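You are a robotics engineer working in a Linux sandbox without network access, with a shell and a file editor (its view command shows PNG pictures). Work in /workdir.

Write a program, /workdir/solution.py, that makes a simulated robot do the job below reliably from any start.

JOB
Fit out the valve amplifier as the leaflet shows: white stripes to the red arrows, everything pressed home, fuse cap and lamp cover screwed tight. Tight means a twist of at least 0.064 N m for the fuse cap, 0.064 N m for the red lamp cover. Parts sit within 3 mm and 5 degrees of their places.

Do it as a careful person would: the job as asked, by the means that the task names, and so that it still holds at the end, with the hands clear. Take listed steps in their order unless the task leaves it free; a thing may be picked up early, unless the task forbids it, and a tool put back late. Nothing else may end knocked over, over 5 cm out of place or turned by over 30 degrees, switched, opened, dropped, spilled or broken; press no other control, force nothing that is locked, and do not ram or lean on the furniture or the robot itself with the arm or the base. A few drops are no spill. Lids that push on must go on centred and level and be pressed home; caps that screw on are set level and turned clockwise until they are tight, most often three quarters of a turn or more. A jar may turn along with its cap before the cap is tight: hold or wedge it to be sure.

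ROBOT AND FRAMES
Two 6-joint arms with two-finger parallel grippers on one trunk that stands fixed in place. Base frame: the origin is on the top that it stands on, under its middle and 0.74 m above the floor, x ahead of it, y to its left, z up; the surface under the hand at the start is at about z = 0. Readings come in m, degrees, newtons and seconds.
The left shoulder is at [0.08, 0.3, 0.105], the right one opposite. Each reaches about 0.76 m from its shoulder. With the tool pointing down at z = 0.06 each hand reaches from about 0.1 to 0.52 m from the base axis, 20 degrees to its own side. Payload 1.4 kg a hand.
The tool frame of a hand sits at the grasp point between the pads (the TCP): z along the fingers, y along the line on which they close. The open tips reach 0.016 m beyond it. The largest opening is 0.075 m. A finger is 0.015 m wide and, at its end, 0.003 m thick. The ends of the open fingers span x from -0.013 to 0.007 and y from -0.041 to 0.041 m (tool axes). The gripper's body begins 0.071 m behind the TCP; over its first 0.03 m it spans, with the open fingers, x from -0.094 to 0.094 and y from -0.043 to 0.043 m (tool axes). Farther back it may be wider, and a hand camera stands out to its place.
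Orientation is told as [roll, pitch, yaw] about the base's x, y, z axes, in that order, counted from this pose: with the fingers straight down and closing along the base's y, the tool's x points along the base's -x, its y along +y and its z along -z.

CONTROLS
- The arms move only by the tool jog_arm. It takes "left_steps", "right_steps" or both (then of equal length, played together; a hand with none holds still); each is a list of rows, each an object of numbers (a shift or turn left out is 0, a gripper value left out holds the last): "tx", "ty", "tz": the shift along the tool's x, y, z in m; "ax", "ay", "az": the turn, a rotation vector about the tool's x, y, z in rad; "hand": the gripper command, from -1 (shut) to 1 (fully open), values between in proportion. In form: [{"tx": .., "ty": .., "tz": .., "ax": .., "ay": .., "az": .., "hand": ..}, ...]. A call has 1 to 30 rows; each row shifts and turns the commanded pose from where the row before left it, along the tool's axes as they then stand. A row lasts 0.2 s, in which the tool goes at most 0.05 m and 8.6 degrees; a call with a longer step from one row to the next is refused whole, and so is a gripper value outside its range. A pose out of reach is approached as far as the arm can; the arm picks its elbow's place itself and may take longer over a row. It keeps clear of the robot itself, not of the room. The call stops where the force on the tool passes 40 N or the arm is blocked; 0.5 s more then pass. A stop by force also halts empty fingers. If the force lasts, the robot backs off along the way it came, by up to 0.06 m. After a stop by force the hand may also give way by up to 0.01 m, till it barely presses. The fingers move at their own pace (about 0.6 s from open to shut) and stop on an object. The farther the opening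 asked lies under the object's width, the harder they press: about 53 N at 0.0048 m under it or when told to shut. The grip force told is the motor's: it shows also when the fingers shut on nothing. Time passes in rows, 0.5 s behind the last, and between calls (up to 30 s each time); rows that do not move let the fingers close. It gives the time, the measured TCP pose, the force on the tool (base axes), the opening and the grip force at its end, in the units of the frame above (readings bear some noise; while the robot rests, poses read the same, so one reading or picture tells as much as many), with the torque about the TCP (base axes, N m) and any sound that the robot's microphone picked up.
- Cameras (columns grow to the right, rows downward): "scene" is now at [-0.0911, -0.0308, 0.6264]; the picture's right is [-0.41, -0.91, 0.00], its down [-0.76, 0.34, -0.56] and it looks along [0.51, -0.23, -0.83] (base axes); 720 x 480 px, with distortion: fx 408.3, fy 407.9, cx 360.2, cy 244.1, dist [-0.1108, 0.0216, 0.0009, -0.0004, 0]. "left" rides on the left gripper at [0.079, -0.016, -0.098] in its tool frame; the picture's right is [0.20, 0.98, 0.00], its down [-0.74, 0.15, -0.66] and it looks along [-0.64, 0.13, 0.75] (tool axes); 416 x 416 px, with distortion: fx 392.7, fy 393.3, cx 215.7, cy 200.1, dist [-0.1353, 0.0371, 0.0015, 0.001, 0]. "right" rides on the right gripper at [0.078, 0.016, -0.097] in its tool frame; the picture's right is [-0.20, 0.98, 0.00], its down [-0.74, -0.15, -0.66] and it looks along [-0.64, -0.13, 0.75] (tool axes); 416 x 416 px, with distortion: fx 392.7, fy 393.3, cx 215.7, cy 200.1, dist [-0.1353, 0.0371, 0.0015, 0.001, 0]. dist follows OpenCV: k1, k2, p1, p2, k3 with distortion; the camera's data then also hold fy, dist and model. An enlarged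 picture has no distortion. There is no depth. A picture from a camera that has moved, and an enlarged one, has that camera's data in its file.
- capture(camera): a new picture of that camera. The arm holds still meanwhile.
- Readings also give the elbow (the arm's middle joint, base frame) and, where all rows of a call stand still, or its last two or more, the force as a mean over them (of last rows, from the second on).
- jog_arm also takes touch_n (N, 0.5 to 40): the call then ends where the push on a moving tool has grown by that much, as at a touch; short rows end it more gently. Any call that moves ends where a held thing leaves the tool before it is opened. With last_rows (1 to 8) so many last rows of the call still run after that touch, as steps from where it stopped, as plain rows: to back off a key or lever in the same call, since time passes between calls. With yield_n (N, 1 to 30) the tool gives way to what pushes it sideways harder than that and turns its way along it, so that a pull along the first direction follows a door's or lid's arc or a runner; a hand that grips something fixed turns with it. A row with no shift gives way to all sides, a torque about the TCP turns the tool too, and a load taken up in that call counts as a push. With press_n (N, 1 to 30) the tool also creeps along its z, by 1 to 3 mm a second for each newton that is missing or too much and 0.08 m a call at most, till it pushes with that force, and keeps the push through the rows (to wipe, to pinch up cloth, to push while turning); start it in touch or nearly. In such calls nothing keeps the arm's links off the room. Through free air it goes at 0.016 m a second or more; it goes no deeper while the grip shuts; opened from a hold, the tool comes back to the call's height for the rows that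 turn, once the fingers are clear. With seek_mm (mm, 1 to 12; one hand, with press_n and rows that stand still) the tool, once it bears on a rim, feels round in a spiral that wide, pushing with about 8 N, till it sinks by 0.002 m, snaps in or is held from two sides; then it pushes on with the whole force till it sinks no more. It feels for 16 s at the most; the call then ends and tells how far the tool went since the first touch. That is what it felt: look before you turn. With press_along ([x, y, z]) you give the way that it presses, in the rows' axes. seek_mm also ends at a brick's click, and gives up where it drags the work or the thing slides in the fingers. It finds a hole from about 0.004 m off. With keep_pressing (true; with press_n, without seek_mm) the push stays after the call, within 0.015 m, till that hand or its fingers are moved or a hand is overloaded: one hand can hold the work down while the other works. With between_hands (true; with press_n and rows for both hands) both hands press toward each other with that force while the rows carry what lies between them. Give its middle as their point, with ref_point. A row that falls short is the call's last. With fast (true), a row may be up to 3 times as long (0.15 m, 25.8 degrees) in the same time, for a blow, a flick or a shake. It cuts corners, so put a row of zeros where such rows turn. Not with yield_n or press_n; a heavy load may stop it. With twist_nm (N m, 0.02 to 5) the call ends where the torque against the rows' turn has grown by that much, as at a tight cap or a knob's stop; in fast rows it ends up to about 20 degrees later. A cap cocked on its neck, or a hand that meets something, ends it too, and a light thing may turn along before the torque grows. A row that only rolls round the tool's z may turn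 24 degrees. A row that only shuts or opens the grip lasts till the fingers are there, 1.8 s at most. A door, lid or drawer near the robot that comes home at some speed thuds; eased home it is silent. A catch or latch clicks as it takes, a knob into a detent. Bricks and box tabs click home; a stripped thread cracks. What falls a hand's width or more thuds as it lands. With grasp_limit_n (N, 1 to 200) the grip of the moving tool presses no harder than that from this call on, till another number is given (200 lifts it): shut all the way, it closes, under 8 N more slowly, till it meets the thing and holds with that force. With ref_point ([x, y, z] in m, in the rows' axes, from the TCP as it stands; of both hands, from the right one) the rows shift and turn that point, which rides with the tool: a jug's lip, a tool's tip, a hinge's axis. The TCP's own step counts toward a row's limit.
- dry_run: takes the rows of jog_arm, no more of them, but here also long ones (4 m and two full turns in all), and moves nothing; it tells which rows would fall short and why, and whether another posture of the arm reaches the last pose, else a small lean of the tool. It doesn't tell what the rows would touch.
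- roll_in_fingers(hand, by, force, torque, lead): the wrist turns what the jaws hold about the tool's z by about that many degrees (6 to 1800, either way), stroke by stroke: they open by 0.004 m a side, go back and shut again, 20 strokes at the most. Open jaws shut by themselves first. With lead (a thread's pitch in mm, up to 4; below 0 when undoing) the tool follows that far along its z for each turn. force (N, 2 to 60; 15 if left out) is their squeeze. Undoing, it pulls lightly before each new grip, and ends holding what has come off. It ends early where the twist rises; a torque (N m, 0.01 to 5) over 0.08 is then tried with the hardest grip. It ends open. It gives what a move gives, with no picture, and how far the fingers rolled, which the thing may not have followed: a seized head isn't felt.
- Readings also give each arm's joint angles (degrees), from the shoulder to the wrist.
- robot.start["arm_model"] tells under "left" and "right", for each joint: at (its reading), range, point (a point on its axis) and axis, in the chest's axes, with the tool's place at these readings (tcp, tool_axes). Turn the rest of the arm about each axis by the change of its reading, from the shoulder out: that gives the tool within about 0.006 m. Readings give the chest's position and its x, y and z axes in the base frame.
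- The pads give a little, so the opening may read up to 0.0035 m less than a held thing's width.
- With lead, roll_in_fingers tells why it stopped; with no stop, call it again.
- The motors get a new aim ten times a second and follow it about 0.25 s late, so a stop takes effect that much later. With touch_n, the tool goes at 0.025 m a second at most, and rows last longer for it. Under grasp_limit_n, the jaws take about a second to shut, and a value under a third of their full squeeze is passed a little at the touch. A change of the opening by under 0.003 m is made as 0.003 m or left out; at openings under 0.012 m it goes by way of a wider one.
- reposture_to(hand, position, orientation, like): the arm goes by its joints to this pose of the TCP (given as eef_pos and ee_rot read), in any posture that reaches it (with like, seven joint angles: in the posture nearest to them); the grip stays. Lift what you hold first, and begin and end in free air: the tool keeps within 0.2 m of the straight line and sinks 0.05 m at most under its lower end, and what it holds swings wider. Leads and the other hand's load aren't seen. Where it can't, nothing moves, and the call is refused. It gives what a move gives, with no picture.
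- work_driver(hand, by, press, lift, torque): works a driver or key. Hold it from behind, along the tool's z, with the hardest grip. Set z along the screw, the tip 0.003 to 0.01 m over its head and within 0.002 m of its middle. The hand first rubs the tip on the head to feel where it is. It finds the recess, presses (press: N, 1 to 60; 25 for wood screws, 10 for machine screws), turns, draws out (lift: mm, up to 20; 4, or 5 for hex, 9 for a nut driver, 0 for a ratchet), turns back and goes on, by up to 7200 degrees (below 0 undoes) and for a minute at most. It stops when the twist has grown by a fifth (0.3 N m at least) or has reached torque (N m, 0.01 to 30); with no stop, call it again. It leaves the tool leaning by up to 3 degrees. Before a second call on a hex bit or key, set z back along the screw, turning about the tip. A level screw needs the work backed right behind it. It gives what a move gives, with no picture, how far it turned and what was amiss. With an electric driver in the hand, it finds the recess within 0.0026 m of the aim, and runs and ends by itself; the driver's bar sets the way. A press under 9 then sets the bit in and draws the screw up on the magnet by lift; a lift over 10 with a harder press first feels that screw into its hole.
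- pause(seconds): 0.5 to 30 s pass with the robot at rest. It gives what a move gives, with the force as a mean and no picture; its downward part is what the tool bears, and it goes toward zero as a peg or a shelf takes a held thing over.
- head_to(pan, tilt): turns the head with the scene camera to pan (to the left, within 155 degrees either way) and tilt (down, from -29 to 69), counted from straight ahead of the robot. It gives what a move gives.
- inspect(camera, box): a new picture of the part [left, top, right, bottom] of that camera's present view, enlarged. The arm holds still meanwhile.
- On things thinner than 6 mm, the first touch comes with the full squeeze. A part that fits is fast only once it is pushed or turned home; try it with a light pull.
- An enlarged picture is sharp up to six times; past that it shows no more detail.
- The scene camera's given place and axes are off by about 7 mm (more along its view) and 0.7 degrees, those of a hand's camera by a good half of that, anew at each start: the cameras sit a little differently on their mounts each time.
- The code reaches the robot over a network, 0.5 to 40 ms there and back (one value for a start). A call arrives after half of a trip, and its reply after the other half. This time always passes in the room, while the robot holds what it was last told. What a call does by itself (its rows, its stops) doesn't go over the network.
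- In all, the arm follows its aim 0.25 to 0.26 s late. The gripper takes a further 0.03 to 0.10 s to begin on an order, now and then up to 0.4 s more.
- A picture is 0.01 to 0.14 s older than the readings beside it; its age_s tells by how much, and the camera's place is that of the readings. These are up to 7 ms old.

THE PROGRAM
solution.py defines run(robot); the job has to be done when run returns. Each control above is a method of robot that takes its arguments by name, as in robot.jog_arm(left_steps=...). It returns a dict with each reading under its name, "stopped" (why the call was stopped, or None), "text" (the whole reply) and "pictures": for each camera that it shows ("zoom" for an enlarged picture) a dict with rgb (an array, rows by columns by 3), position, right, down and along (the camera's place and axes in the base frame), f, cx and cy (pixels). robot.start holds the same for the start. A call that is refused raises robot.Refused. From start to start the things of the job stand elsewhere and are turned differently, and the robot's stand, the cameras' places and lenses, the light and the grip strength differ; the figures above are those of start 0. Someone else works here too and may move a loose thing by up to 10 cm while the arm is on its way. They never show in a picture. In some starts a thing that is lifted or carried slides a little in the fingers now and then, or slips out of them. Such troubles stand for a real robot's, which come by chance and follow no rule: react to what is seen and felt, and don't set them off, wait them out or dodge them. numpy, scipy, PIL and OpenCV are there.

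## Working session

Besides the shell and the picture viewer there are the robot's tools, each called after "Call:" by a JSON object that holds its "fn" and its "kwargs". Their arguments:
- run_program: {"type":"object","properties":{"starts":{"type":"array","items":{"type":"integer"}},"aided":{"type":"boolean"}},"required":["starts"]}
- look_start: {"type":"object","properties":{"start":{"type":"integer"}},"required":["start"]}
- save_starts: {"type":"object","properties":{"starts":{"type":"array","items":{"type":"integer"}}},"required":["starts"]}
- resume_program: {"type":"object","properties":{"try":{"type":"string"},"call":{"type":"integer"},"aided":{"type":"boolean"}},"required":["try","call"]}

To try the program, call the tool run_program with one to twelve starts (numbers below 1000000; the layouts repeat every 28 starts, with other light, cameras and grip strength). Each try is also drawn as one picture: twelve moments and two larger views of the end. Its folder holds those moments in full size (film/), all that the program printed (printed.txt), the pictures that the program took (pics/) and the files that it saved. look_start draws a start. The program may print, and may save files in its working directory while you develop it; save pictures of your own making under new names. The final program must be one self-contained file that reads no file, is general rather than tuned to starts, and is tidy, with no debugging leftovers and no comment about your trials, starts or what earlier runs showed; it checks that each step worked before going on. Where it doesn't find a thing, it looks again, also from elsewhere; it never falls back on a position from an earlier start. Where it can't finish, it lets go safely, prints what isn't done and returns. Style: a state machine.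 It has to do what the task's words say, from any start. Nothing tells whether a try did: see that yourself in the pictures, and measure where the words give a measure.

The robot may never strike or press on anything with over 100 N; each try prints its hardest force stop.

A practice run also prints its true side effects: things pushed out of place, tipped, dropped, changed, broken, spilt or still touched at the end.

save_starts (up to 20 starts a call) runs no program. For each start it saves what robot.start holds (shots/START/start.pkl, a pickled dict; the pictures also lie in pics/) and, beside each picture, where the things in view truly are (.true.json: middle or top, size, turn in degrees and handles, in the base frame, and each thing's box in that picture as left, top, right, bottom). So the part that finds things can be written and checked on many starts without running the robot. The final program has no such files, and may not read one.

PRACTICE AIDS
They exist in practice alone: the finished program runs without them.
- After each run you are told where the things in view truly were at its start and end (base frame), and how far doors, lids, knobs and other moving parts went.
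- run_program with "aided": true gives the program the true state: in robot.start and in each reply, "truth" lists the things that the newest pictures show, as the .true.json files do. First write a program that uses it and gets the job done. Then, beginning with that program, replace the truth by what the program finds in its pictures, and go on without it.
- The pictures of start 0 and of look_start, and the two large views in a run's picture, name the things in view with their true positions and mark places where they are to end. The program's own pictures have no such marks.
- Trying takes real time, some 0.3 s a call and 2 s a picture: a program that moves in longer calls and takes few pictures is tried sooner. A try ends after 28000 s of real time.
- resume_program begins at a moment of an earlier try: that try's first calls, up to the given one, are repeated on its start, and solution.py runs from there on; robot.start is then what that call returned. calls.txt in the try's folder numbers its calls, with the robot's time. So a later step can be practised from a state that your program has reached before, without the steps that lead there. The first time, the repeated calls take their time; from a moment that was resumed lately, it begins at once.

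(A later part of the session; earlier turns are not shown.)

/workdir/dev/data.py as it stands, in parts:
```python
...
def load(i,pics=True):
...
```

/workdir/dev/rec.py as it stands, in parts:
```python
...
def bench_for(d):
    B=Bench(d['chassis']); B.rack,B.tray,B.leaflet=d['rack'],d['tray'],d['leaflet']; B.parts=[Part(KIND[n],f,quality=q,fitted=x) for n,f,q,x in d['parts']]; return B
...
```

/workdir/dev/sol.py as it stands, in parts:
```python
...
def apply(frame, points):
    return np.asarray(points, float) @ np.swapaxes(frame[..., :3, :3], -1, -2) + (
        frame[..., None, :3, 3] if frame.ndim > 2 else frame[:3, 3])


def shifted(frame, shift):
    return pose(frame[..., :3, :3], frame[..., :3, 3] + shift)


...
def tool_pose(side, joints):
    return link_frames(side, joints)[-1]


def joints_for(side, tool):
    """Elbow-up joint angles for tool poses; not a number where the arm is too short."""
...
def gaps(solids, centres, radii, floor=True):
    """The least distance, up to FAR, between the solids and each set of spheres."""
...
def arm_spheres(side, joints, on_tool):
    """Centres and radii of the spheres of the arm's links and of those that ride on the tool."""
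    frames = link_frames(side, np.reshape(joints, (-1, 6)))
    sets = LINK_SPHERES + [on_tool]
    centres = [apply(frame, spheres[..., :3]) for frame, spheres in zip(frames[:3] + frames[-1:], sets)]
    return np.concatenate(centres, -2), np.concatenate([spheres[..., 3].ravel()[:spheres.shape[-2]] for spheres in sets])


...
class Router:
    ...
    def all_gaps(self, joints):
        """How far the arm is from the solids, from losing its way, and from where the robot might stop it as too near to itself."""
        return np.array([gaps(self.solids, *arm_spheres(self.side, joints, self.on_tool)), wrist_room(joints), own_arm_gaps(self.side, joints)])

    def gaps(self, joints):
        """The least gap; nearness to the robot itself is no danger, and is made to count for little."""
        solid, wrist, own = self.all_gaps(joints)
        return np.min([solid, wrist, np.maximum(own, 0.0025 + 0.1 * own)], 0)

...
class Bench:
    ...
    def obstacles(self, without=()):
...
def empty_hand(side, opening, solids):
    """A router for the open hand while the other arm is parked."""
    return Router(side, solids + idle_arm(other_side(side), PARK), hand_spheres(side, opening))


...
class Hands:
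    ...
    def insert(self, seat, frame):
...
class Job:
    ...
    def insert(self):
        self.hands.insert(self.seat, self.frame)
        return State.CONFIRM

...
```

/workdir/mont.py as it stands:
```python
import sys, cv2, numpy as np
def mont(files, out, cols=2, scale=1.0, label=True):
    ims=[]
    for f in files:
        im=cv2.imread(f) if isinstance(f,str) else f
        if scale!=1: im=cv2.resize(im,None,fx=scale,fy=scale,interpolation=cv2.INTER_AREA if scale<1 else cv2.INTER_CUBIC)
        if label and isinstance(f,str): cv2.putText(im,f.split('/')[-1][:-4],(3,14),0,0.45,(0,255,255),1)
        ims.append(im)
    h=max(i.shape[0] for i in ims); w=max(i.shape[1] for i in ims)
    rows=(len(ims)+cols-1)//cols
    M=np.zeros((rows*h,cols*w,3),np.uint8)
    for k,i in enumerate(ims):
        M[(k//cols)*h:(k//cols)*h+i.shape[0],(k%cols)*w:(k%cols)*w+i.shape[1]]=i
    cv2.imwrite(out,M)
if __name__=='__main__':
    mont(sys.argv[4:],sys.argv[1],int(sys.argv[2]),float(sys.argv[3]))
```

View /tmp/a.png

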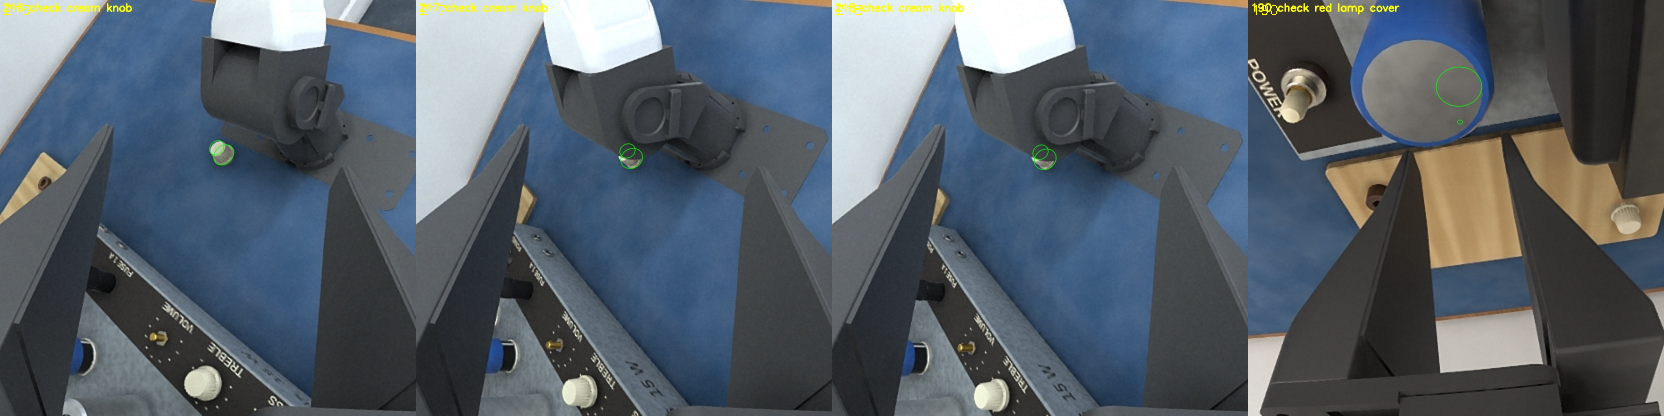

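```bash
cd /workdir; F='level\|cpu [0-9.]* $'; sed -n '686,800p' runs/028_start6/log.txt | cut -c1-170 | grep -v "$F\|twist"; echo ======; sed -n '146,151p;668,716p' runs/028_start5/log.txt | cut -c1-170 | grep -v "$F"; cat src/65_edges.py | sed -n '95,207p'
```

```text
1414    CONFIRM #189 pilot bulb q 0.74 d [-0.1 -0.   0.4] tilt 2.2 err [-0.6 -1.4  0. ] tyaw -158/179 ttilt 0 
1414 choose cpu 2.6 === fuse cap at [ 139.6 -252.1   15.4] stands 0 may_seat 1 cost 9.6 right
1421    check #190 q 0.35 moved [0. 0. 0.] stripe 0 or 0 err [-2.9 -1.1 -1.6] tyaw 173/167 ttilt 0
1421    GIVE UP fuse cap [ 139.6 -252.1   15.4]
1421 TROUBLE in approach : no fuse cap shows where it was expected
1421 search cpu 0.0 [] unseen 374
1421 choose cpu 1.4 === fuse cap at [ 143.1 -250.1   15.5] stands 1 may_seat 1 cost 0.8 right
1425    check #191 q 0.66 moved [-0.7 -2.1 -0.4] stripe 0 or 1 err [-0.  -1.3 -1.9] tyaw 173/-180 ttilt 0
1428    check #192 q 0.64 moved [0.2 0.2 0.5] stripe 0 or 1 err [ 0.2 -1.1 -1.4] tyaw 173/-180 ttilt 0
1432    take w 18.7 miss [0.4 0.3 2.8] F [-2.2  0.9 -0.2] g 52.7
1433    inhand #193 q 0.77 reg 0 stripe 1 d [-0.9 -0.   1.2] [ 0.1 -0.4 -0. ] foot [ 134.7 -248.3   33.8] err [ 0.3 -1.2 -0.2] tyaw 173/-180 ttilt 1
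1437 carry cpu 0.3 -> SEAT [-63.7 -86.   78. ] toolz [ 18.6  18.8 -96.4]
1437    inhand #194 q 0.72 reg 12 stripe 1 d [-0.1  0.6  0. ] [0.1 0.1 0. ] foot [-64.1 -89.4 105.2] err [ 1.5  1.5 -0.8] tyaw -144/-137 ttilt 0
1437    holder [-63.4 -85.7  55.5] d [0.3 0.3 0. ]
1442    hover miss [-0.1  0.4 -0.3]
1450    hover miss [0.  0.7 1.1]
1452    stir 3.1 from [-62.4 -85.5  77.4] F [ 1.7 -1.   2.4]
1459    push 8.0 foot [-63.  -85.6  76.6] F [ 0.8 -0.8 10.2]
1459    lower -> True foot [-63.  -85.6  76.6] aim [-63.4 -85.7  78. ]
1462    CONFIRM #195 fuse cap q 0.60 d [ 0.6  0.2 -0.2] tilt 0.4 err [0.1 0.3 0. ] tyaw -148/-137 ttilt 0 
1465    CONFIRM #196 fuse cap q 0.62 d [-0.3  0.8 -0.4] tilt 0.3 err [0.1 0.3 0. ] tyaw -148/-137 ttilt 0 
1527 choose cpu 1.2 === red lamp cover at [-159.8 -292.2    9.1] stands 0 may_seat 1 cost 4.6 right
1531    check #197 q 0.61 moved [-0.2 -0.2  0.3] stripe 0 or 1 err [-1.4 -4.3  1.3] tyaw 29/122 ttilt 94
1534    check #198 q 0.80 moved [-1.7  2.1  0.7] stripe 0 or 1 err [-2.4 -1.8  2. ] tyaw 29/118 ttilt 94
1536    ! jog_arm stops so far: 1, the hardest at 40 N | stopped in row 2 (right hand): the force on the tool passed its limit at 40 N (the readings are from after the st
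1536 TROUBLE in grasp : the right arm has stopped: stopped in row 2 (right hand): the force on the tool passed its limit at 40 N (the readings are from after the stop); t
1539 search cpu 0.0 [] unseen 353
1539 choose cpu 1.2 === red lamp cover at [-160.9 -289.7    9.9] stands 0 may_seat 1 cost 6.2 right
1543    check #199 q 0.68 moved [ 1.1 -1.4  1.4] stripe 0 or 1 err [-1.4 -3.1  3.5] tyaw 29/119 ttilt 94
1546    check #200 q 0.62 moved [-0.7  0.  -0.7] stripe 0 or 1 err [-1.8 -3.   2.8] tyaw 29/118 ttilt 94
1550    take w 17.5 miss [-1.1 -0.3  1.6] F [-0.1  0.  -1. ] g 52.7
1551    inhand #201 q 0.59 reg 0 stripe 1 d [-0.4 -3.4 -0.4] [-8.4  0.6 -0. ] foot [-152.4 -304.9   41.8] err [-1.  -3.   1.2] tyaw 29/118 ttilt 94
1558 carry cpu 1.8 -> lay [-160.   358.4   12. ] toolz [  8.9   0.8 -99.6]
1558    inhand #202 q 0.62 reg 0 stripe 1 d [0.4 0.7 1.4] [-14.   -3.8   0.5] foot [-159.6  358.9   36.3] err [-4.5  2.6  4.7] tyaw 93/176 ttilt 103
1560    inhand #203 q 0.62 reg 0 stripe 1 d [-0.9  0.1  1.8] [-0.   0.6 -0. ] foot [-161.2  358.1   29.9] err [-4.8  2.9  4.3] tyaw 102/-180 ttilt 117
1565 choose cpu 1.3 === red lamp cover at [-172.2  358.2    9.5] stands 0 may_seat 1 cost 4.3 right
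1568    check #204 q 0.69 moved [ 7.  -1.2  0.8] stripe 0 or 1 err [-2.6  2.2  2.3] tyaw 94/-180 ttilt 94
1571    check #205 q 0.80 moved [-1.3  1.2  0.2] stripe 0 or 1 err [-3.9  2.5  2.5] tyaw 94/-176 ttilt 94
1575    take w 15.6 miss [-0.9 -0.6  0. ] F [ 0.8 -1.1  0.3] g 52.4
1576    inhand #206 q 0.64 reg 0 stripe 1 d [ 0.5 -0.2  0. ] [-0.  0. -0.] foot [-170.7  354.    37.9] err [-3.4  1.9  2.5] tyaw 94/-176 ttilt 94
1581 carry cpu 1.4 -> lay [-172.5  370.4   12. ] toolz [  0.2  73.6 -67.7]
1581    inhand #207 q 0.68 reg 0 stripe 1 d [-0.3  0.3  1.1] [-3.3  0.1 -0. ] foot [-171.9  371.    35.6] err [-4.1  2.7  1.6] tyaw -179/-90 ttilt 94
1585 choose cpu 1.3 === red lamp cover at [-172.2  358.2    9.5] stands 0 may_seat 1 cost 4.2 right
1590    check #208 q 0.79 moved [ 2.   2.1 -0.3] stripe 0 or 1 err [-2.8  3.3  1.2] tyaw -179/-90 ttilt 94
1594    check #209 q 0.86 moved [-0.4  0.4  1.1] stripe 0 or 1 err [-2.8  3.7  2.3] tyaw -179/-89 ttilt 94
1597    take w 15.8 miss [-1.4  0.5 -0.1] F [ 0.1 -0.7  1.1] g 52.4
1598    inhand #210 q 0.67 reg 0 stripe 1 d [ 0.3 -0.2 -0. ] [-0.4  0.  -0. ] foot [-170.7  349.7   35.7] err [-2.6  3.5  2.2] tyaw -179/-89 ttilt 94
1603 carry cpu 0.9 -> lay [-160.   358.4   12. ] toolz [ 73.6  -0.6 -67.7]
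1603    inhand #211 q 0.68 reg 0 stripe 1 d [-0.5  1.2  4.3] [-8.6  0.3 -0. ] foot [-161.5  359.    34.9] err [-8.4  3.   4.1] tyaw 92/179 ttilt 96
1603 TROUBLE in set_down : the red lamp cover sits too differently in the fingers
1609 carry cpu 1.5 -> stand [-51.4 276.6  22. ] toolz [ 62.1 -36.  -69.6]
1609    inhand #212 q 0.67 reg 0 stripe 1 d [ 0.3 -0.8  0. ] [-0.2  0.  -0. ] foot [-50.9 278.3  45.3] err [-4.5  3.2  6.8] tyaw -144/61 ttilt 1
1614 choose cpu 1.2 === red lamp cover at [-51.4 276.6  34.5] stands 1 may_seat 1 cost 0.4 right
1618    check #213 q 0.81 moved [ 3.1 -2.  -0. ] stripe 0 or 1 err [-1.8  2.6 -0.5] tyaw -144/61 ttilt 0
1621    take w 16.3 miss [ 0.8 -0.2 -0.8] F [-0.1  0.2  0.5] g 52.7
1622    inhand #214 q 0.82 reg 0 stripe 1 d [-0.6 -0.1  2.3] [ 1.  -3.8 -0. ] foot [-51.1 268.6  54.6] err [-2.8  0.7  2.1] tyaw -143/61 ttilt 0
1628 carry cpu 0.9 -> SEAT [ -63.7 -148.    66. ] toolz [  0.7  -7.6 -99.7]
1628    inhand #215 q 0.80 reg 0 stripe 1 d [-1.1  0.4 -0.1] [0.  0.4 0. ] foot [ -62.9 -147.4  104. ] err [0.4 0.5 1.5] tyaw 49/-106 ttilt 5
1628    holder [ -63.5 -148.7   55.5] d [ 0.2 -0.7  0. ]
1634    hover miss [-0.1  0.5  1. ]
1642    hover miss [0.7 0.6 0.1]
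1644    stir 3.1 from [ -63.8 -148.4   67.4] F [1.1 3.  3.8]
1651    push 8.0 foot [ -64.1 -149.    67. ] F [-0.8  2.   6.8]
1651    lower -> True foot [ -64.1 -149.    67. ] aim [ -63.5 -148.7   66. ]
1654    CONFIRM #216 red lamp cover q 0.72 d [-0.5  1.4  3. ] tilt 0.9 err [ 0.  -0.7 -0.5] tyaw 51/-106 ttilt 0 
1660    CONFIRM #217 red lamp cover q 0.62 d [-1.1 -0.4  2.2] tilt 2.9 err [ 0.  -0.7 -0.5] tyaw 51/-106 ttilt 0 
======
 367 choose cpu 0.5 === rectifier valve at [-169.5   94.5   17.5] stands 0 may_seat 1 cost 5.2 right
 370    check #37 q 0.53 moved [ 0.  -1.6  0.6] stripe 0 or 1 err [-0.6  0.4  0.8] tyaw -108/146 ttilt 85
 375    check #38 q 0.20 moved [0. 0. 0.] stripe 0 or 1 err [-0.6  0.4  0.8] tyaw -108/146 ttilt 85
 375 TROUBLE in approach : the rectifier valve does not show from above the hold
1341    check #168 q 0.59 moved [-0.4 -0.5 -0.4] stripe 0 or 1 err [-2.1 -0.5 -1.2] tyaw -96/-0 ttilt 0
1344    take w 4.9 miss [ 0.  -1.   2.4] F [-2.2  0.1 -0.4] g 52.6
1346    inhand #169 q 0.54 reg 0 stripe 1 d [ 0.8 -0.4  0.1] [0.5 0.6 0. ] foot [ -86.1 -257.6   30.4] err [-1.2 -1.5 -1.6] tyaw -95/-0 ttilt 1
1350 carry cpu 0.3 -> SEAT [-63.7 -86.   63. ] toolz [ 12.8   7.6 -98.9]
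1350    inhand #170 q 0.75 reg 8 stripe 1 d [-0.2 -3.2 -3.2] [-8.3 -2.1  0.1] foot [-60.7 -88.9  96.3] err [ 1.6  1.1 -3.8] tyaw 10/105 ttilt 0
1350    holder [-63.4 -85.7  55.5] d [0.3 0.3 0. ]
1351    inhand #171 q 0.70 reg 0 stripe 1 d [ 0.1  0.2 -0.2] [-0.   0.3 -0. ] foot [-65.8 -86.1  98.5] err [-0.3  1.  -4.5] tyaw 10/105 ttilt 8
1351    holder [-65.2 -85.6  55.5] d [-1.8  0.1  0. ]
1355    hover miss [ 0.5 -0.3 -0.8]
1360    push 4.0 foot [-78.5 -92.4  70.8] F [1.4 0.7 0.7]
1361    slide [-0.9 -0.5  0. ] -> True foot [-79.8 -93.3  62.4] aim [-65.2 -85.6  63. ]
1362    inhand #172 q 0.63 reg 0 stripe 1 d [-0.4 -0.1  0.2] [-0.   0.3 -0. ] foot [-80.3 -94.1  91. ] err [-1.2 -0.7 -5. ] tyaw 10/105 ttilt 11
1362    holder [-65.4 -86.8  55.5] d [-0.2 -1.2  0. ]
1366    hover miss [ 0.4 -0.6  0.1]
1370    push 4.0 foot [-78.1 -93.7  73.2] F [0.7 0.2 1. ]
1372    slide [-0.9 -0.5  0. ] -> True foot [-78.2 -94.7  63. ] aim [-65.4 -86.8  63. ]
1373    inhand #173 q 0.69 reg 0 stripe 1 d [0.4 0.5 0. ] [ 0.3 -0.2 -0. ] foot [-78.5 -95.2  91.1] err [-0.3  0.  -5. ] tyaw 10/105 ttilt 10
1373    holder [-65.4 -86.3  55.5] d [-0.   0.5  0. ]
1378    hover miss [-0.4  0.6  0.1]
1383    push 4.0 foot [-77.1 -95.3  71.8] F [1.  0.7 0.6]
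1384    slide [-0.9 -0.5  0. ] -> True foot [-77.6 -96.4  62.6] aim [-64.8 -87.5  63. ]
1385    inhand #174 q 0.70 reg 0 stripe 1 d [-0.5 -0.1  0.2] [-0.2  0.3 -0. ] foot [-77.2 -97.4  91.6] err [-0.3  0.1 -4.4] tyaw 11/105 ttilt 10
1385    holder [-65.3 -86.2  55.5] d [0.1 0.1 0. ]
1392    hover miss [-0.2 -0.1  0.1]
1396    push 4.0 foot [-78.1 -94.7  71.2] F [3.5 3.1 1.9]
1397    slide [-0.9 -0.5  0. ] -> True foot [-78.2 -96.7  63. ] aim [-65.9 -85.1  63. ]
1398    inhand #175 q 0.67 reg 0 stripe 1 d [0.6 0.3 0.1] [ 0.3 -0.4 -0. ] foot [-78.8 -97.3  90.8] err [-0.6  0.  -4.2] tyaw 11/106 ttilt 10
1398    holder [-65.8 -86.   55.5] d [-0.4  0.2  0. ]
1402    hover miss [-0.   0.1  0.3]
1407    push 4.0 foot [-79.1 -92.9  71.2] F [0.1 0.1 0. ]
1408    slide [-0.9 -0.5  0. ] -> True foot [-79.4 -94.1  62.8] aim [-65.8 -86.   63. ]
1409    inhand #176 q 0.71 reg 0 stripe 1 d [-0.1 -0.2  0.2] [-0.3  0.1 -0. ] foot [-79.4 -95.   91.2] err [-1.4  0.4 -3.8] tyaw 11/105 ttilt 10
1409    holder [-65.5 -86.2  55.5] d [ 0.3 -0.2  0. ]
1409 TROUBLE in insert : the white fuse does not go in
1413 carry cpu 0.1 -> SEAT [-63.7 -86.   63. ] toolz [   1.7    0.8 -100. ]
1413    inhand #177 q 0.66 reg 0 stripe 1 d [ 0.2  0.1 -0.1] [ 0.  -0.1 -0. ] foot [-64.9 -86.7  99.7] err [-0.5  0.3 -4.3] tyaw -63/32 ttilt 8
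1413    holder [-65.  -85.1  55.5] d [-1.3  0.9  0. ]
1419    hover miss [ 0.1  0.4 -0.7]
1424    push 4.0 foot [-81.4 -93.3  69.9] F [0.5 0.6 0.2]
1424    slide [-1.  -0.3  0. ] -> True foot [-81.7 -94.3  63.2] aim [-65.  -85.1  63. ]
1426    inhand #178 q 0.66 reg 0 stripe 1 d [0.3 0.2 0. ] [-0.  -0.1  0. ] foot [-81.2 -94.6  91.7] err [-0.9 -0.1 -4.3] tyaw -63/32 ttilt 9
1426    holder [-65.6 -85.5  55.5] d [-0.7 -0.4  0. ]
1429    hover miss [-0.3 -0.4 -0.3]
1434    push 4.0 foot [-81.5 -94.7  70.3] F [2.4 1.5 2.4]
1435    slide [-1.  -0.3  0. ] -> True foot [-80.9 -96.   63.1] aim [-65.6 -85.5  63. ]
        local, runs = CONTOURS[kind].edges(apply(inverse(now), sight.eye), max(kind.radius / MM / 14, 0.4))
        points = apply(now, local)
        shows = sight.sees(points)
        if shows.sum() < 20:
            return frame, 0.0
        points, runs = points[shows], runs[shows] @ now[:3, :3].T
        pixels = picture.project(points)
        normals = unit(picture.project(points + 1e-4 * runs) - pixels)[:, ::-1] * (1, -1)
        shifts = moves[:, None, :3] + np.cross(moves[:, None, 3:], points - pivot)
        effects = np.sum((picture.project(points + 0.01 * shifts) - pixels) * normals, -1) / 0.01
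        spread = doubt * np.percentile(np.linalg.norm(effects, axis=0), 80)
        places, clear = edges_across(sight, pixels, normals, 2.5 * spread + 3 * fine)
        offsets = doubt * chance.normal(size=(int(50 * doubt), len(moves))) * np.linspace(0, 1.5, int(50 * doubt))[:, None]
        for width in np.geomspace(max(0.4 * spread, 1.5 * fine), fine, 10):
            votes = clear * np.exp(-0.5 * ((places - (offsets @ effects)[..., None]) / width) ** 2)
            weights = votes / (votes.sum(-1, keepdims=True) + 0.2) * 25 / len(points) / width ** 2
            normal = np.einsum("mn,in,jn->mij", weights.sum(-1), effects, effects) + np.eye(len(moves))
            offsets = np.linalg.solve(normal, ((weights * places).sum(-1) @ effects.T - total)[..., None])[..., 0]
        met = votes.max(-1).mean(1)
        best = np.argmax(met - 0.005 * np.sum((offsets + total) ** 2, 1))
        total = total + offsets[best]
    return moved(total), float(met[best]) * min(shows.mean() / 0.3, 1)


def fit_near(sight, kind, frame, pivot, moves, starts, judge=lambda *fit: fit):
    """The best fit from the frame itself and from some starts, which are given as multiples of the moves."""
    fits = []
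    for offsets in [np.zeros(len(moves)), *starts]:
        step = offsets @ moves
        start = pose(place=pivot) @ from_step(step) @ pose(place=-pivot) @ frame
        fitted, met = judge(*fit_edges(sight, kind, start, pivot + step[:3], moves))
        fits.append((met - 0.03 * offsets.any(), fitted, met))
    return max(fits, key=lambda fit: fit[0])[1:]


def end_on(sight, part, reach):
    """The moves that show if a camera looks along a long part from close by, which are mostly those across its view; else None."""
    ray = unit(part.middle - sight.eye)
    if part.kind.length > 0.05 and abs(ray @ part.frame[:3, 2]) > END_ON and sight.picture.scale_at(part.middle) < 0.0005:
        return np.array([reach, reach, 0.4 * reach, 1 * DEG, 1 * DEG, 0])[:, None] * np.kron(np.eye(2), along_axis(ray, ray)[:3, :3].T)
    return None


def base_share(sight, kind, frame):
    """How much a valve's base has its own colour, as far as it is in view."""
    if not kind.stripe:
        return 1.0
    points = apply(frame, np.linspace(*kind.stripe, 4)[:, None, None] * MM * UP + 0.0143 * circle(24))
    shows = sight.sees(points) & (circle(24) @ frame[:3, :3].T @ unit(sight.eye - points.mean((0, 1))) > 0.4)
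    shares = sight.share(sight.picture.project(points), COLOURS.index(kind.look[3][2]))
    return (shares[shows].sum() + 3) / (shows.sum() + 3)


def refit(sight, bench, part, reach=0.003):
    """Fits a resting part anew, either way round if that is still in doubt; returns how surely it shows."""
    kind, fits = FUSE_IN_STAND if part.in_stand else part.kind, []
    across = end_on(sight, part, reach) if part.examined else None
    moves = np.diag([reach, reach, 0.0015, 1 * DEG, 1 * DEG, 0 if part.stands else reach / kind.length]) if across is None else across
    for way in (1,) if part.oriented or part.stands or across is not None else (1, -1):
        start = along_axis(*bench.rested(part, way)[::-1])
        frame, met = fit_near(sight, kind, start, part.middle, moves, 1.8 * circle(4) @ np.eye(3, 6))
        if part.examined and met < part.kind.least:
            wider = fit_near(sight, kind, start, part.middle, moves, 3.6 * circle(10) @ np.eye(3, 6))[0]
            wider, better = fit_edges(sight, kind, wider, part.middle, moves)
            frame, met = (wider, better) if better > met + 0.03 else (frame, met)
        fits.append((frame, met * min(base_share(sight, kind, frame) / 0.3, 1)))
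    fits.sort(key=lambda fit: -fit[1])
    frame, met = fits[0]
    if met > DOUBTFUL * part.kind.least:
        part.move_to(frame[:3, 3], frame[:3, 2])
        part.oriented |= met > part.kind.least and (len(fits) > 1 and met - fits[1][1] > 0.12 or part.stands)
        study(sight, part)
    return met


def pinched(kind, grip):
    """How a part sits in the tool's frame once the pads have centred it and squared it up, and the height at which they hold it."""
    foot, axis = grip[:3, 3], grip[:3, 2].copy()
    crosswise = abs(axis[1]) < 0.6
    height = np.clip((np.array([0, 0, TIP_Z - 0.005]) - foot) @ axis, 0, kind.length) if crosswise else kind.length / 2
    pinch = (foot + height * axis) * (1, 0, 1)
    axis = unit(axis * (1, not crosswise, 1))
    return along_axis(axis, pinch - height * axis, grip[:3, 0]), height


def fit_held(sight, part, tool):
    """Fits a part between the fingers, as it was or else as it has slid; returns the share of its edges that are met."""
    kind, squared = part.kind, pinched(part.kind, inverse(tool) @ part.frame)
    pinch, least, skew = apply(tool @ squared[0], squared[1] * UP), DOUBTFUL * kind.least, 4 * DEG if kind.length > 0.05 else 10 * DEG
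    ways, across = np.kron(np.eye(2), tool[:3, :3].T), abs(unit(part.middle - sight.eye) @ part.frame[:3, 2]) > END_ON
    still = np.array([0.0008, 0.0004, 0.0008, 0.7 * DEG, 1 * DEG, 0.7 * DEG])[:, None] * ways
    slid = np.array([0.003, 0.0005, 0.003, 1.5 * DEG, 5 * DEG, 1.5 * DEG])[:, None] * ways
    if across:
        still[3::2] = slid[3::2] = 0
        still[:3, :3] -= 0.7 * np.outer(still[:3, :3] @ part.frame[:3, 2], part.frame[:3, 2])

    def likely(frame, met):
        grip = inverse(tool) @ frame
        square, height = pinched(kind, grip)
        off = np.linalg.norm(apply(grip, height * UP) - apply(square, height * UP)) > 0.003 or grip[:3, 2] @ square[:3, 2] < np.cos(skew)
        return (part.frame, min(met, 0.6 * kind.least)) if off else (frame, met)

    frame, met = likely(*fit_edges(sight, kind, part.frame, pinch, still))
    near = 1.8 * np.vstack([np.eye(6)[::2], -np.eye(6)[::2]])
    far = [(x, 0, z, 0, turn, 0) for x, z, turn in itertools.product((-3, 0, 3), (-3, 0, 3), (-4, 0, 4))]
    for starts in (near, np.array(far)):
        other, better = fit_near(sight, kind, tool @ squared[0], pinch, slid, starts, likely)
        if better > max(met + (0.15 if across else 0.05), least):
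            frame, met = other, better
        if met > least:
            part.move_to(frame[:3, 3], frame[:3, 2])
            break
    return met
```

```bash
cd /workdir; cat dev/rec.py; sed -n 1,94p src/65_edges.py; sed -n 1,3p runs/028_start6/calls.txt | cut -c1-200; grep -n "153[3-9]\.\|passed" runs/028_start6/calls.txt | cut -c1-260 | head
```

```text
from data import *
KIND={k.name:k for k in KINDS+[FUSE_POST,LAMP_POST]}
def recs(pattern,tags=None,kinds=None):
    out=[]
    for f in sorted(glob.glob('/workdir/runs/'+pattern+'/m/*.pkl')):
        d=pickle.load(open(f,'rb'))
        if (tags and d['tag'] not in tags) or (kinds and not any(k in d['kind'] for k in kinds)): continue
        d['p']=thaw(d['pic']); d['name']=f.split('/')[3].replace('start','')+'#'+f[-7:-4]; out.append(d)
    return out
def bench_for(d):
    B=Bench(d['chassis']); B.rack,B.tray,B.leaflet=d['rack'],d['tray'],d['leaflet']; B.parts=[Part(KIND[n],f,quality=q,fitted=x) for n,f,q,x in d['parts']]; return B
def sight_for(d,B=None):
    B=B or bench_for(d); return Sight(d['p'],d['gains'],Screens(bodies_for(d,B,d['p'].camera)+[s.corners() for p in B.parts if p.sure for s in p.solids()]))
def unroll(p,frame,zr,half,res=.00008):
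    """picture resampled on the plane through the axis that faces the camera"""
    F=along_axis(frame[:3,2],frame[:3,3],p.frame[:3,3]-frame[:3,3])
    z,y=np.meshgrid(np.arange(*zr,res),np.arange(-half,half,res))
    return np.ascontiguousarray(sample(p.rgb,p.project(apply(F,np.stack([0*y,y,z],-1))))[...,::-1])
def overlay(d,kind,frame,s,size=460,text=''):
    p=d['p']; loc,_=CONTOURS[kind].edges(apply(inverse(frame),p.frame[:3,3]),max(kind.radius/MM/14,.4)); P=apply(frame,loc); ok=s.sees(P); px=p.project(P[ok] if ok.any() else P)
    c=(px.min(0)+px.max(0))/2; k=size/(np.ptp(px,axis=0).max()*1.15+10); M=np.array([[k,0,size/2-k*c[0]],[0,k,size/2-k*c[1]]])
    im=cv2.warpAffine(p.rgb[...,::-1].copy(),M,(size,size),flags=cv2.INTER_CUBIC); im=(255*(im/255)**.75).astype(np.uint8)
    for x in (px-c)*k+size/2: cv2.circle(im,tuple(np.round(x*16).astype(int)),12,(0,255,0),-1,cv2.LINE_AA,4)
    cv2.putText(im,d['name']+' '+text,(3,14),0,.45,(0,255,255)); return im
def shape_of(d):
    k=KIND[d['kind']]; return FUSE_IN_STAND if k is FUSE and abs(d['frame'][2,3]-TRAY_TOP)<.003 and d['tag']!='hand' else k


# ----------------------------------------------------------------------------
# Measuring a part exactly by its edges
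# ----------------------------------------------------------------------------

@dataclass
class Contour:
    """What shows as edges: rims, and the sides of opaque and of clear stretches. All are (height, radius) in mm."""

    opaque: list
    rims: list
    clear: tuple = ()

    def edges(self, eye, spacing):
        """Points on the edges that show from a place in the part's frame, and the ways in which the edges run."""
        eye, points, runs = eye / MM, [], []
        for line in (*self.opaque, *self.clear):
            for (z0, r0), (z1, r1) in zip(line, line[1:]):
                slope = (r1 - r0) / (z1 - z0)
                cosine = (r0 + slope * (eye[2] - z0)) / np.hypot(*eye[:2])
                count = round((z1 - z0) * np.hypot(*unit(eye - z0 * UP)[:2]) / spacing / (1 + (line in self.clear)))
                for angle in heading(eye) + np.array([1, -1]) * np.arccos(cosine) if abs(cosine) < 1 else ():
                    out, rise = np.array([np.cos(angle), np.sin(angle), 0]), (np.arange(count)[:, None] + 0.5) / max(count, 1) * (z1 - z0)
                    points.append((r0 + slope * rise) * out + (z0 + rise) * UP)
                    runs.append(np.tile(unit(slope * out + UP), (count, 1)))
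        for z, radius in self.rims:
            ring = circle(int(5 * radius / spacing))
            points.append(radius * ring + z * UP)
            runs.append(np.cross(UP, ring))
        points, runs = np.concatenate(points), np.concatenate(runs)
        rays, shows = eye - points, np.ones(len(points), bool)
        nearest = -np.sum(points[:, :2] * rays[:, :2], 1) / np.sum(rays[:, :2] ** 2, 1)
        for heights, radii in map(np.transpose, self.opaque):
            levels = np.clip(heights, heights[0] + 0.01, heights[-1] - 0.01)
            shares = np.column_stack([nearest, (levels - points[:, 2:]) / (rays[:, 2:] + 1e-9)])
            x, y, z = np.moveaxis(points[:, None] + shares[..., None] * rays[:, None], -1, 0)
            shows &= ~np.any((shares > 0) & (np.hypot(x, y) < np.interp(z, heights, radii, 0, 0) - 0.1), 1)
        return points[shows] * MM, runs[shows]


def valve_contour(base_top, micas, getter, glass):
    base, discs = [(14, 12.7), (15, 14.3), (base_top, 14.3)], [[(z - 0.3, 10.7), (z + 0.3, 10.7)] for z in micas]
    return Contour([base, *discs, getter], base + [getter[0]] + [(z, 10.7) for z in micas], [[(base_top, 12.8)] + glass])


CONTOURS = {
    TALL: valve_contour(32.4, (43.4, 80.5), [(92.8, 14), (97.4, 10.8), (99.4, 4)],
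                        [(37, 16), (89.9, 15.9), (94.8, 14.3), (98.5, 9), (100, 3)]),
    RECTIFIER: valve_contour(36.5, (48, 92), [(104.2, 12), (108.7, 10.7), (111, 3)],
                             [(43.4, 14), (76.8, 19.3), (88, 16.5), (94.6, 13.1), (104, 12.8), (109, 10.8)]),
    SHORT: valve_contour(32.4, (44, 57.2), [(72, 10.3), (73.8, 7.5), (75.2, 3)], [(36.6, 13.7), (67.2, 13.8), (71.3, 12), (74.2, 7.7), (76, 3)]),
    CAPACITOR: Contour([[(14, 12.7), (15, 14.3), (28, 14.3)], [(28, 15.7), (29, 16.9), (80.3, 16.9), (82, 14.6)]],
                       [(14, 12.7), (15, 14.3), (28, 15.7), (29, 16.9), (82, 14.6), (82, 13.5)]),
    SHIELD: Contour([[(0, 17.6), (7.3, 17.6), (9, 17.15), (67.9, 17.15), (70, 15.2)]],
                    [(0, 17.6), (0, 16.4), (67.9, 17.15), (70, 15.2), (70, 7.5)]),
    KNOB: Contour([[(0, 11.65), (3, 11.65)], [(3, 10.2), (16.2, 9.1), (17, 8.15)]], [(0, 11.65), (3, 11.65), (17, 8.15)]),
    COVER: Contour([[(0, 9.9), (12, 9.8), (13, 8.6), (20.3, 8.3), (24, 5.8), (25.3, 2.8)]], [(0, 9.9), (0, 7)]),
    CAP: Contour([[(0, 10.05), (16, 10.05), (18, 8.6)]], [(0, 10.05), (18, 8.6)]),
    BULB: Contour([[(0, 4.45), (14, 4.45)], [(14, 4.55), (22.5, 4.75), (26, 3.3)]], [(0, 4.45), (14, 4.55), (26, 3.3)]),
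    FUSE: Contour([[(0, 3.15), (6, 3.15)], [(6, 2.95), (26, 2.95)], [(26, 3.15), (32, 3.15)]], [(0, 3.15), (6, 3.15), (26, 3.15), (32, 3.15)]),
    FUSE_IN_STAND: Contour([[(0, 9), (11.7, 9)], [(12, 2.95), (26, 2.95)], [(26, 3.15), (32, 3.15)]], [(0, 9), (11.7, 9), (26, 3.15), (32, 3.15)]),
    FUSE_POST: Contour([[(0, 9.5), (19.1, 9.5)], [(20, 6.55), (25.2, 6.55)]], [(19.1, 9.5), (20, 6.55), (25.2, 6.55), (25.2, 3.3)]),
    SOCKET: Contour([[(0, 16.05), (3.5, 16.05)]], [(3.5, 16.05)]),
    SHAFT: Contour([[(2, 3), (13, 3)]], [(2, 3), (13, 3)]),
    LAMP_POST: Contour([[(0, 9.5), (7, 9.5)], [(7, 6.6), (13, 6.6)]], [(6.8, 9.5), (13, 6.6), (13.5, 5.3)]),
}


def edges_across(sight, pixels, normals, reach):
    """For each pixel, how far off along its normal the strongest edges lie, and how clear they are."""
    steps, along = np.arange(-int(reach) - 3, int(reach) + 4), normals[:, ::-1] * (1, -1)
    lines = np.mean([sample(sight.rgb, pixels[:, None] + steps[:, None] * normals[:, None] + side * along[:, None]) for side in (-1.2, 0, 1.2)], 0)
    slope = np.linalg.norm(lines[:, 2:] - lines[:, :-2], axis=-1)
    before, here, after = slope[:, :-2], slope[:, 1:-1], slope[:, 2:]
    clear = np.where((here > before) & (here >= after), np.tanh((here / np.sqrt(lines[:, 2:-2].mean(-1) + 10)) ** 2 / 3), 0)
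    places = steps[2:-2] + 0.5 * (before - after) / np.minimum(before - 2 * here + after, -1e-6)
    best = np.argsort(-clear * np.exp(-0.5 * (steps[2:-2] / reach) ** 2), axis=1)[:, :6]
    return np.take_along_axis(places, best, 1), np.take_along_axis(clear, best, 1)


def fit_edges(sight, kind, frame, pivot, moves):
    """Fits a part to the edges in a picture; returns its frame and the share of its edges that are met.

    The moves are shifts and turns about the pivot by which it may well be off.
    """
    picture, total, scale = sight.picture, np.zeros(len(moves)), sight.picture.scale_at(pivot)
    fine, chance = max(0.00015 / scale, 0.6), np.random.default_rng(0)

    def moved(offsets):
        return pose(place=pivot) @ from_step(offsets @ moves) @ pose(place=-pivot) @ frame

    for doubt in (1.0, 0.15):
        now = moved(total)
1 2.9 s jog_arm
2 5.6 s jog_arm
3 6.7 s head_to
1102:1102 1533.9 s jog_arm
1103:1103 1533.9 s capture
1104:1104 1534.1 s dry_run
1105:1105 1534.9 s jog_arm
1106:1106 1536.0 s jog_arm
1107:1107 1536.7 s reposture_to
1108:1108 1537.5 s jog_arm
1109:1109 1538.6 s jog_arm
```

```bash
cd /workdir; rm -f /tmp/a.png; python3 mont.py /tmp/a.png 4 0.5 runs/028_start6/m/198.jpg runs/028_start6/m/202.jpg runs/028_start5/m/170.jpg runs/028_start5/m/038.jpg
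```

```text
(no output)
```

View /tmp/a.png

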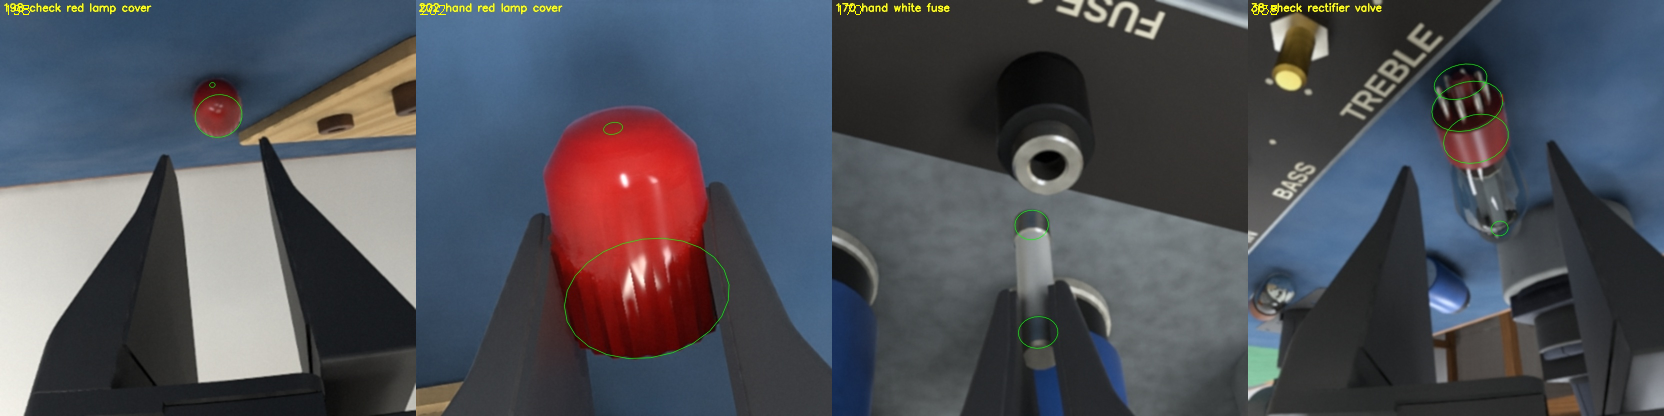

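```bash
cd /workdir; cat src/30_rig.py | sed -n 1,239p
```

```text
# ----------------------------------------------------------------------------
# The robot, moved in true (calibrated) poses
# ----------------------------------------------------------------------------

FULL_OPENING = 0.075
ROW_SECONDS = 0.2
JOINT_LAG, MOST_BEND = 0.3 * DEG, 11 * DEG
STIFFNESS = np.array([85.0, 85.0, 85.0, 12.0, 12.0, 12.0])
ROW_KEYS = ("tx", "ty", "tz", "ax", "ay", "az")
ROW_LIMITS = np.array([0.049, 8.4 * DEG])


def straight_poses(start, end, count):
    """Evenly spaced poses after the start, up to the end."""
    step = step_between(start, end)
    shares = np.arange(1, count + 1)[:, None] / count
    return start @ pose(Rotation.from_rotvec(shares * step[3:]).as_matrix(), shares * step[:3])


def rows_through(poses):
    return [dict(zip(ROW_KEYS, map(float, step))) for step in step_between(np.array(poses[:-1]), np.array(poses[1:]))]


def bent(side, joints, point, force):
    """What the soft arm has to be told, so that in this posture a point of the tool exerts that force."""
    return joints + slopes(lambda posture: apply(tool_pose(side, posture), point), joints)[1].T @ force / STIFFNESS


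class Rig:
    """The arms, the head and the cameras."""

    def __init__(self, robot):
        self.robot, self.reply = robot, robot.start
        self.calibration = Calibration(robot.start)
        self.commanded = {side: read_tool(robot.start, side) for side in SIDES}
        self.lenses = {name: Picture(name, data) for name, data in robot.start["pictures"].items()}
        self.aim = {side: FULL_OPENING for side in SIDES}
        self.stopped, self.heard = set(), ""

    def call(self, control, **arguments):
        try:
            reply = getattr(self.robot, control)(**arguments)
        except self.robot.Refused as refusal:
            raise Trouble(f"{control} was refused: {refusal}") from None
        self.heard += "".join(line for line in reply["text"].splitlines() if line.startswith("heard"))
        if "left_eef_pos" in reply:
            self.reply = reply
            for side in SIDES:
                self.calibration.arm_moved(side, self.read_joints(side))
        return reply

    def read_joints(self, side):
        joints = joints_for(side, read_tool(self.reply, side))
        told = np.array(self.reply[side + "_joint angles"])[[0, 1, 3, 4, 5, 6]] * DEG
        return joints if np.all(abs(joints - told) < 1 * DEG) else told

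    def joints(self, side):
        return self.calibration.true_joints(side, self.read_joints(side))

    def tool(self, side):
        return tool_pose(side, self.joints(side))

    def width(self, side):
        return self.reply[side + "_width"]

    def latches(self):
        """How many more snaps than pops have been heard."""
        return self.heard.count("snap") - self.heard.count("pop")

    def twist(self, side):
        """The torque on the tool about the upright."""
        return self.reply[side + "_ft_torque"][2]

    # Looking

    def turn_head(self, point):
        offset = point - self.lenses["scene"].told[:3, 3]
        tilt = np.arctan2(-offset[2], np.hypot(offset[0], offset[1]))
        self.call("head_to", pan=float(np.clip(heading(offset) / DEG, -150, 150)), tilt=float(np.clip(tilt / DEG, -25, 68)))
        self.calibration.head_moved()
        return self.look("scene")

    def look(self, camera):
        picture = Picture(camera, self.call("capture", camera=camera)["pictures"][camera])
        self.calibration.locate(picture)
        self.lenses[camera] = picture
        return picture

    def lens(self, camera):
        """The camera as it stands now, for telling where things will show."""
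        lens = self.lenses[camera]
        view = Picture.__new__(Picture)
        view.__dict__.update(lens.__dict__)
        if camera != "scene":
            view.told = read_tool(self.reply, camera) @ self.calibration.nominal_mount[camera]
        self.calibration.locate(view)
        return view

    def look_closely(self, camera, points, border=0.01):
        """An enlarged picture of these points, or None if they are out of view."""
        lens, points = self.lens(camera), np.reshape(points, (-1, 3))
        pixels = lens.project(points)
        if pixels.min() < -2000 or not lens.holds(pixels.mean(0), 4):
            return None
        half = (np.ptp(pixels, axis=0) / 2 + border / lens.scale_at(points.mean(0)))
        half = np.maximum(half, lens.size / 12)
        middle = (pixels.min(0) + pixels.max(0)) / 2
        low, high = np.maximum(middle - half, 0), np.minimum(middle + half, lens.size - 1)
        if np.all(high - low > 0.8 * lens.size):
            return self.look(camera)
        reply = self.call("inspect", camera=camera, box=[int(round(v)) for v in (*low, *high)])
        picture = Picture(camera, reply["pictures"]["zoom"])
        self.calibration.locate(picture)
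        return picture

    # Moving

    def jog(self, side, joints, opening=None, **options):
        """Runs through true postures, one for each row. The fingers narrow in the first row or widen in the last."""
        joints = np.reshape(joints, (-1, 6))
        if np.isnan(joints).any():
            raise Trouble("a pose is out of reach")
        anchors = np.unique(np.r_[np.arange(0, len(joints), 5), len(joints) - 1])
        errors = np.array([joints[k] - self.calibration.read_joints(side, joints[k]) for k in anchors])
        errors = np.column_stack([np.interp(np.arange(len(joints)), anchors, column) for column in errors.T])
        poses, limits = [self.commanded[side]], ROW_LIMITS * (3 if options.get("fast") else 1)
        for target in tool_pose(side, np.clip(joints - errors, JOINT_LOW, JOINT_HIGH)):
            sizes = np.linalg.norm(step_between(poses[-1], target).reshape(2, 3), axis=1)
            poses += list(straight_poses(poses[-1], target, 1 + int(max(sizes / limits))))
        rows = rows_through(poses)
        if opening is not None:
            rows[0 if opening < self.aim[side] else -1]["hand"] = self.grip_command(side, opening)
        for first in range(0, len(rows), 30):
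            reply = self.call("jog_arm", **{side + "_steps": rows[first:first + 30]}, **options)
            if reply["stopped"] or "out of reach" in reply["text"]:
                self.commanded[side] = read_tool(reply, side)
                self.stopped.add(side)
                if reply["stopped"]:
                    raise Trouble(f"the {side} arm has stopped: {reply['stopped']}")
                self.relax(side)
                if np.any(np.linalg.norm(step_between(self.commanded[side], poses[-1]).reshape(2, 3), axis=1) > (0.004, 3 * DEG)):
                    raise Astray(f"a pose is out of the {side} arm's reach")
                return
        self.commanded[side] = poses[-1]

    def would_reach(self, side, tool):
        """Whether the robot lets the tool come to a pose, however near to its own body that is."""
        joints = joints_for(side, shifted(tool, 0.002 * unit(arm_root(side) * (1, 1, 0) - tool[:3, 3])))
        if np.isnan(joints).any() or own_arm_gaps(side, joints)[0] > 0.005:
            return True
        way = np.linspace(self.read_joints(side), self.calibration.read_joints(side, joints), 5)[1:]
        return "no clear posture" not in self.call("dry_run", **{side + "_steps": rows_through([self.commanded[side], *tool_pose(side, way)])})["text"]

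    def relax(self, side):
        """After a stop, makes the pose in which the arm stands exactly its commanded one."""
        if side in self.stopped:
            self.stopped.remove(side)
            told, reply = read_tool(self.reply, side), self.reply
            self.call("reposture_to", hand=side, position=reply[side + "_eef_pos"], orientation=reply[side + "_ee_rot"])
            self.commanded[side] = told

    def grip_command(self, side, opening):
        self.aim[side] = float(np.clip(opening, 0, FULL_OPENING))
        return 2 * self.aim[side] / FULL_OPENING - 1

    def set_fingers(self, side, opening, squeeze=200.0):
        self.call("jog_arm", **{side + "_steps": [{"hand": self.grip_command(side, opening)}]}, grasp_limit_n=squeeze)

    def glide(self, side, target, speed=0.08, lead=0.0):
        """Moves the tool in a straight line; the lead is added to the joints to make up for their lag."""
        start = self.tool(side)
        step = step_between(start, target)
        count = int(np.ceil(max(np.linalg.norm(step[:3]) / (speed * ROW_SECONDS), np.linalg.norm(step[3:]) / (6 * DEG), 1)))
        self.jog(side, joints_for(side, straight_poses(start, target, count)) + lead)

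    def lead_toward(self, side, target):
        """By how much the joints have to be told past a pose to get there."""
        return JOINT_LAG * np.clip((joints_for(side, target) - self.joints(side)) / JOINT_LAG, -1, 1)

    def push(self, side, point, force):
        """Bends the soft arm so that a point of the tool pushes straight down; returns how high the point then is."""
        told = self.calibration.true_joints(side, joints_for(side, self.commanded[side]))
        goal = bent(side, self.joints(side), point, -UP * force)
        try:
            self.jog(side, told + np.array([0.4, 0.75, 1, 1])[:, None] * (goal - told))
        except Trouble:
            self.relax(side)
        return apply(self.tool(side), point)[2]

    def most_push(self, side, point):
        """The hardest such push under which the wrist does not give too much."""
        joints = self.joints(side)
        return MOST_BEND / abs(bent(side, joints, point, -UP) - joints).max()

    def ease(self, side):
        """Takes the push off the arm."""
        told = self.calibration.true_joints(side, joints_for(side, self.commanded[side]))
        self.jog(side, np.linspace(told, self.joints(side), 3)[1:])


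class Descent:
    """Brings a point of the tool exactly over a place and lowers it from there.

    Friction leaves each joint short of its aim by a steady amount if it always comes from
    the same side, so each approach starts a little higher and learns from the one before.
    """

    def __init__(self, rig, side, point, target):
        self.rig, self.side, self.point, self.target = rig, side, point, target
        run_up = joints_for(side, shifted(target, 0.007 * UP)) - joints_for(side, target)
        self.run_up = np.copysign(np.maximum(abs(run_up), 0.7 * DEG), run_up)
        self.lead = -JOINT_LAG * np.sign(self.run_up)

    def miss(self):
        return apply(self.rig.tool(self.side), self.point) - apply(self.target, self.point)

    def hover_at(self, target, tolerance):
        self.target, goal = target, joints_for(self.side, target)
        for _ in range(4):
            self.rig.jog(self.side, [goal + self.run_up] * 2 + [goal + share * self.run_up + self.lead for share in (0.4, 0)])
            self.lead = np.clip(self.lead + goal - self.rig.joints(self.side), -4 * JOINT_LAG, 4 * JOINT_LAG)
            if np.linalg.norm(self.miss()[:2]) < tolerance:
                return

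    def sink(self, depth, speed=0.02):
        """Goes down by so much; returns how far the point has stayed above that."""
        start, self.target = self.target, shifted(self.target, -depth * UP)
        poses = straight_poses(start, self.target, int(np.ceil(max(abs(depth) / (speed * ROW_SECONDS), 1))))
        self.rig.jog(self.side, joints_for(self.side, poses) + self.lead)
        return self.miss()[2]

    def feel_down(self, rim, level):
        """Lowers the point in short steps past a rim, till it is held up or at the level; returns how high it then is."""
        for stop in np.unique(np.maximum(rim - np.r_[0.004, np.arange(0.009, 0.08, 0.01)], level - 0.001))[::-1]:
            short = self.sink(max(apply(self.target, self.point)[2] - stop, 0), 0.02 if stop > rim - 0.01 else 0.05)
            if short > 0.0028 and self.sink(0.0025) - short > 0.0012:
                break
        return apply(self.rig.tool(self.side), self.point)[2]
```

```bash
cd /workdir/dev; cat > /tmp/w/a1.py <<'E'
import sys; sys.path.insert(0,'/workdir/dev')
from rec import *
np.set_printoptions(precision=1,suppress=True,linewidth=200)
for n in ('198','200'):
    d=pickle.load(open(f'/workdir/runs/028_start6/m/{n}.pkl','rb')); q=d['joints']['right']; T=tool_pose('right',q)
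    print(n,'q',q/DEG,'tool',T[:3,3]*1000,'z',T[:3,2]*100,'x',T[:3,0]*100,'part',(d['frame'][:3,3]+d['frame'][:3,2]*.0125)*1000)
    B=bench_for(d); mid=d['frame'][:3,3]+d['frame'][:3,2]*.0125
    way=apply(T,(0,0,.012))-mid
    for s in (0,.3,.6,1):
        t=shifted(T,-way*s); qq=joints_for('right',t); R=empty_hand('right',.03,B.obstacles())
        c,r=arm_spheres('right',qq,R.on_tool); g=[(gaps([so],c,r,floor=False)[0],i) for i,so in enumerate(B.obstacles())]
        print(s,qq/DEG,R.all_gaps(qq).ravel()*1000,[(round(a*1000,1),i) for a,i in sorted(g)[:3]],'floor',(c[0][:,2]-r).min()*1000)
E
python3 /tmp/w/a1.py; grep -n "stops so far" /workdir/runs/028_start6/log.txt | cut -c1-400
```

```text
198 q [-74.3 -29.3 153.8  10.2  78.3 -11.7] tool [ 155.8 -549.2   47.1] z [ 38.3 -61.5 -68.9] x [-37.   58.2 -72.4] part [ 172.4 -573.1   10. ]
738:1536    ! jog_arm stops so far: 1, the hardest at 40 N | stopped in row 2 (right hand): the force on the tool passed its limit at 40 N (the readings are from after the stop); the commanded pose is now the measured one
815:1721    ! jog_arm stops so far: 1, the hardest at 40 N | stopped in row 5 (right hand): the held thing left the tool; the commanded pose is now the measured one
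832:1756    ! jog_arm heard: snap | stops so far: 1, the hardest at 40 N
852:1789    ! jog_arm heard: snap | stops so far: 1, the hardest at 40 N
872:1828    ! jog_arm heard: snap | stops so far: 1, the hardest at 40 N
902:1877    ! jog_arm heard: snap | stops so far: 1, the hardest at 40 NTraceback (most recent call last):
  File "/tmp/w/a1.py", line 12, in <module>
    print(s,qq/DEG,R.all_gaps(qq).ravel()*1000,[(round(a*1000,1),i) for a,i in sorted(g)[:3]],'floor',(c[0][:,2]-r).min()*1000)
                   ~~~~~~~~~~^^^^
  File "/workdir/dev/sol.py", line 965, in all_gaps
    return np.array([gaps(self.solids, *arm_spheres(self.side, joints, self.on_tool)), wrist_room(joints), own_arm_gaps(self.side, joints)])
           ~~~~~~~~^^^^^^^^^^^^^^^^^^^^^^^^^^^^^^^^^^^^^^^^^^^^^^^^^^^^^^^^^^^^^^^^^^^^^^^^^^^^^^^^^^^^^^^^^^^^^^^^^^^^^^^^^^^^^^^^^^^^^^^^^
ValueError: setting an array element with a sequence. The requested array has an inhomogeneous shape after 1 dimensions. The detected shape was (3,) + inhomogeneous part.
```

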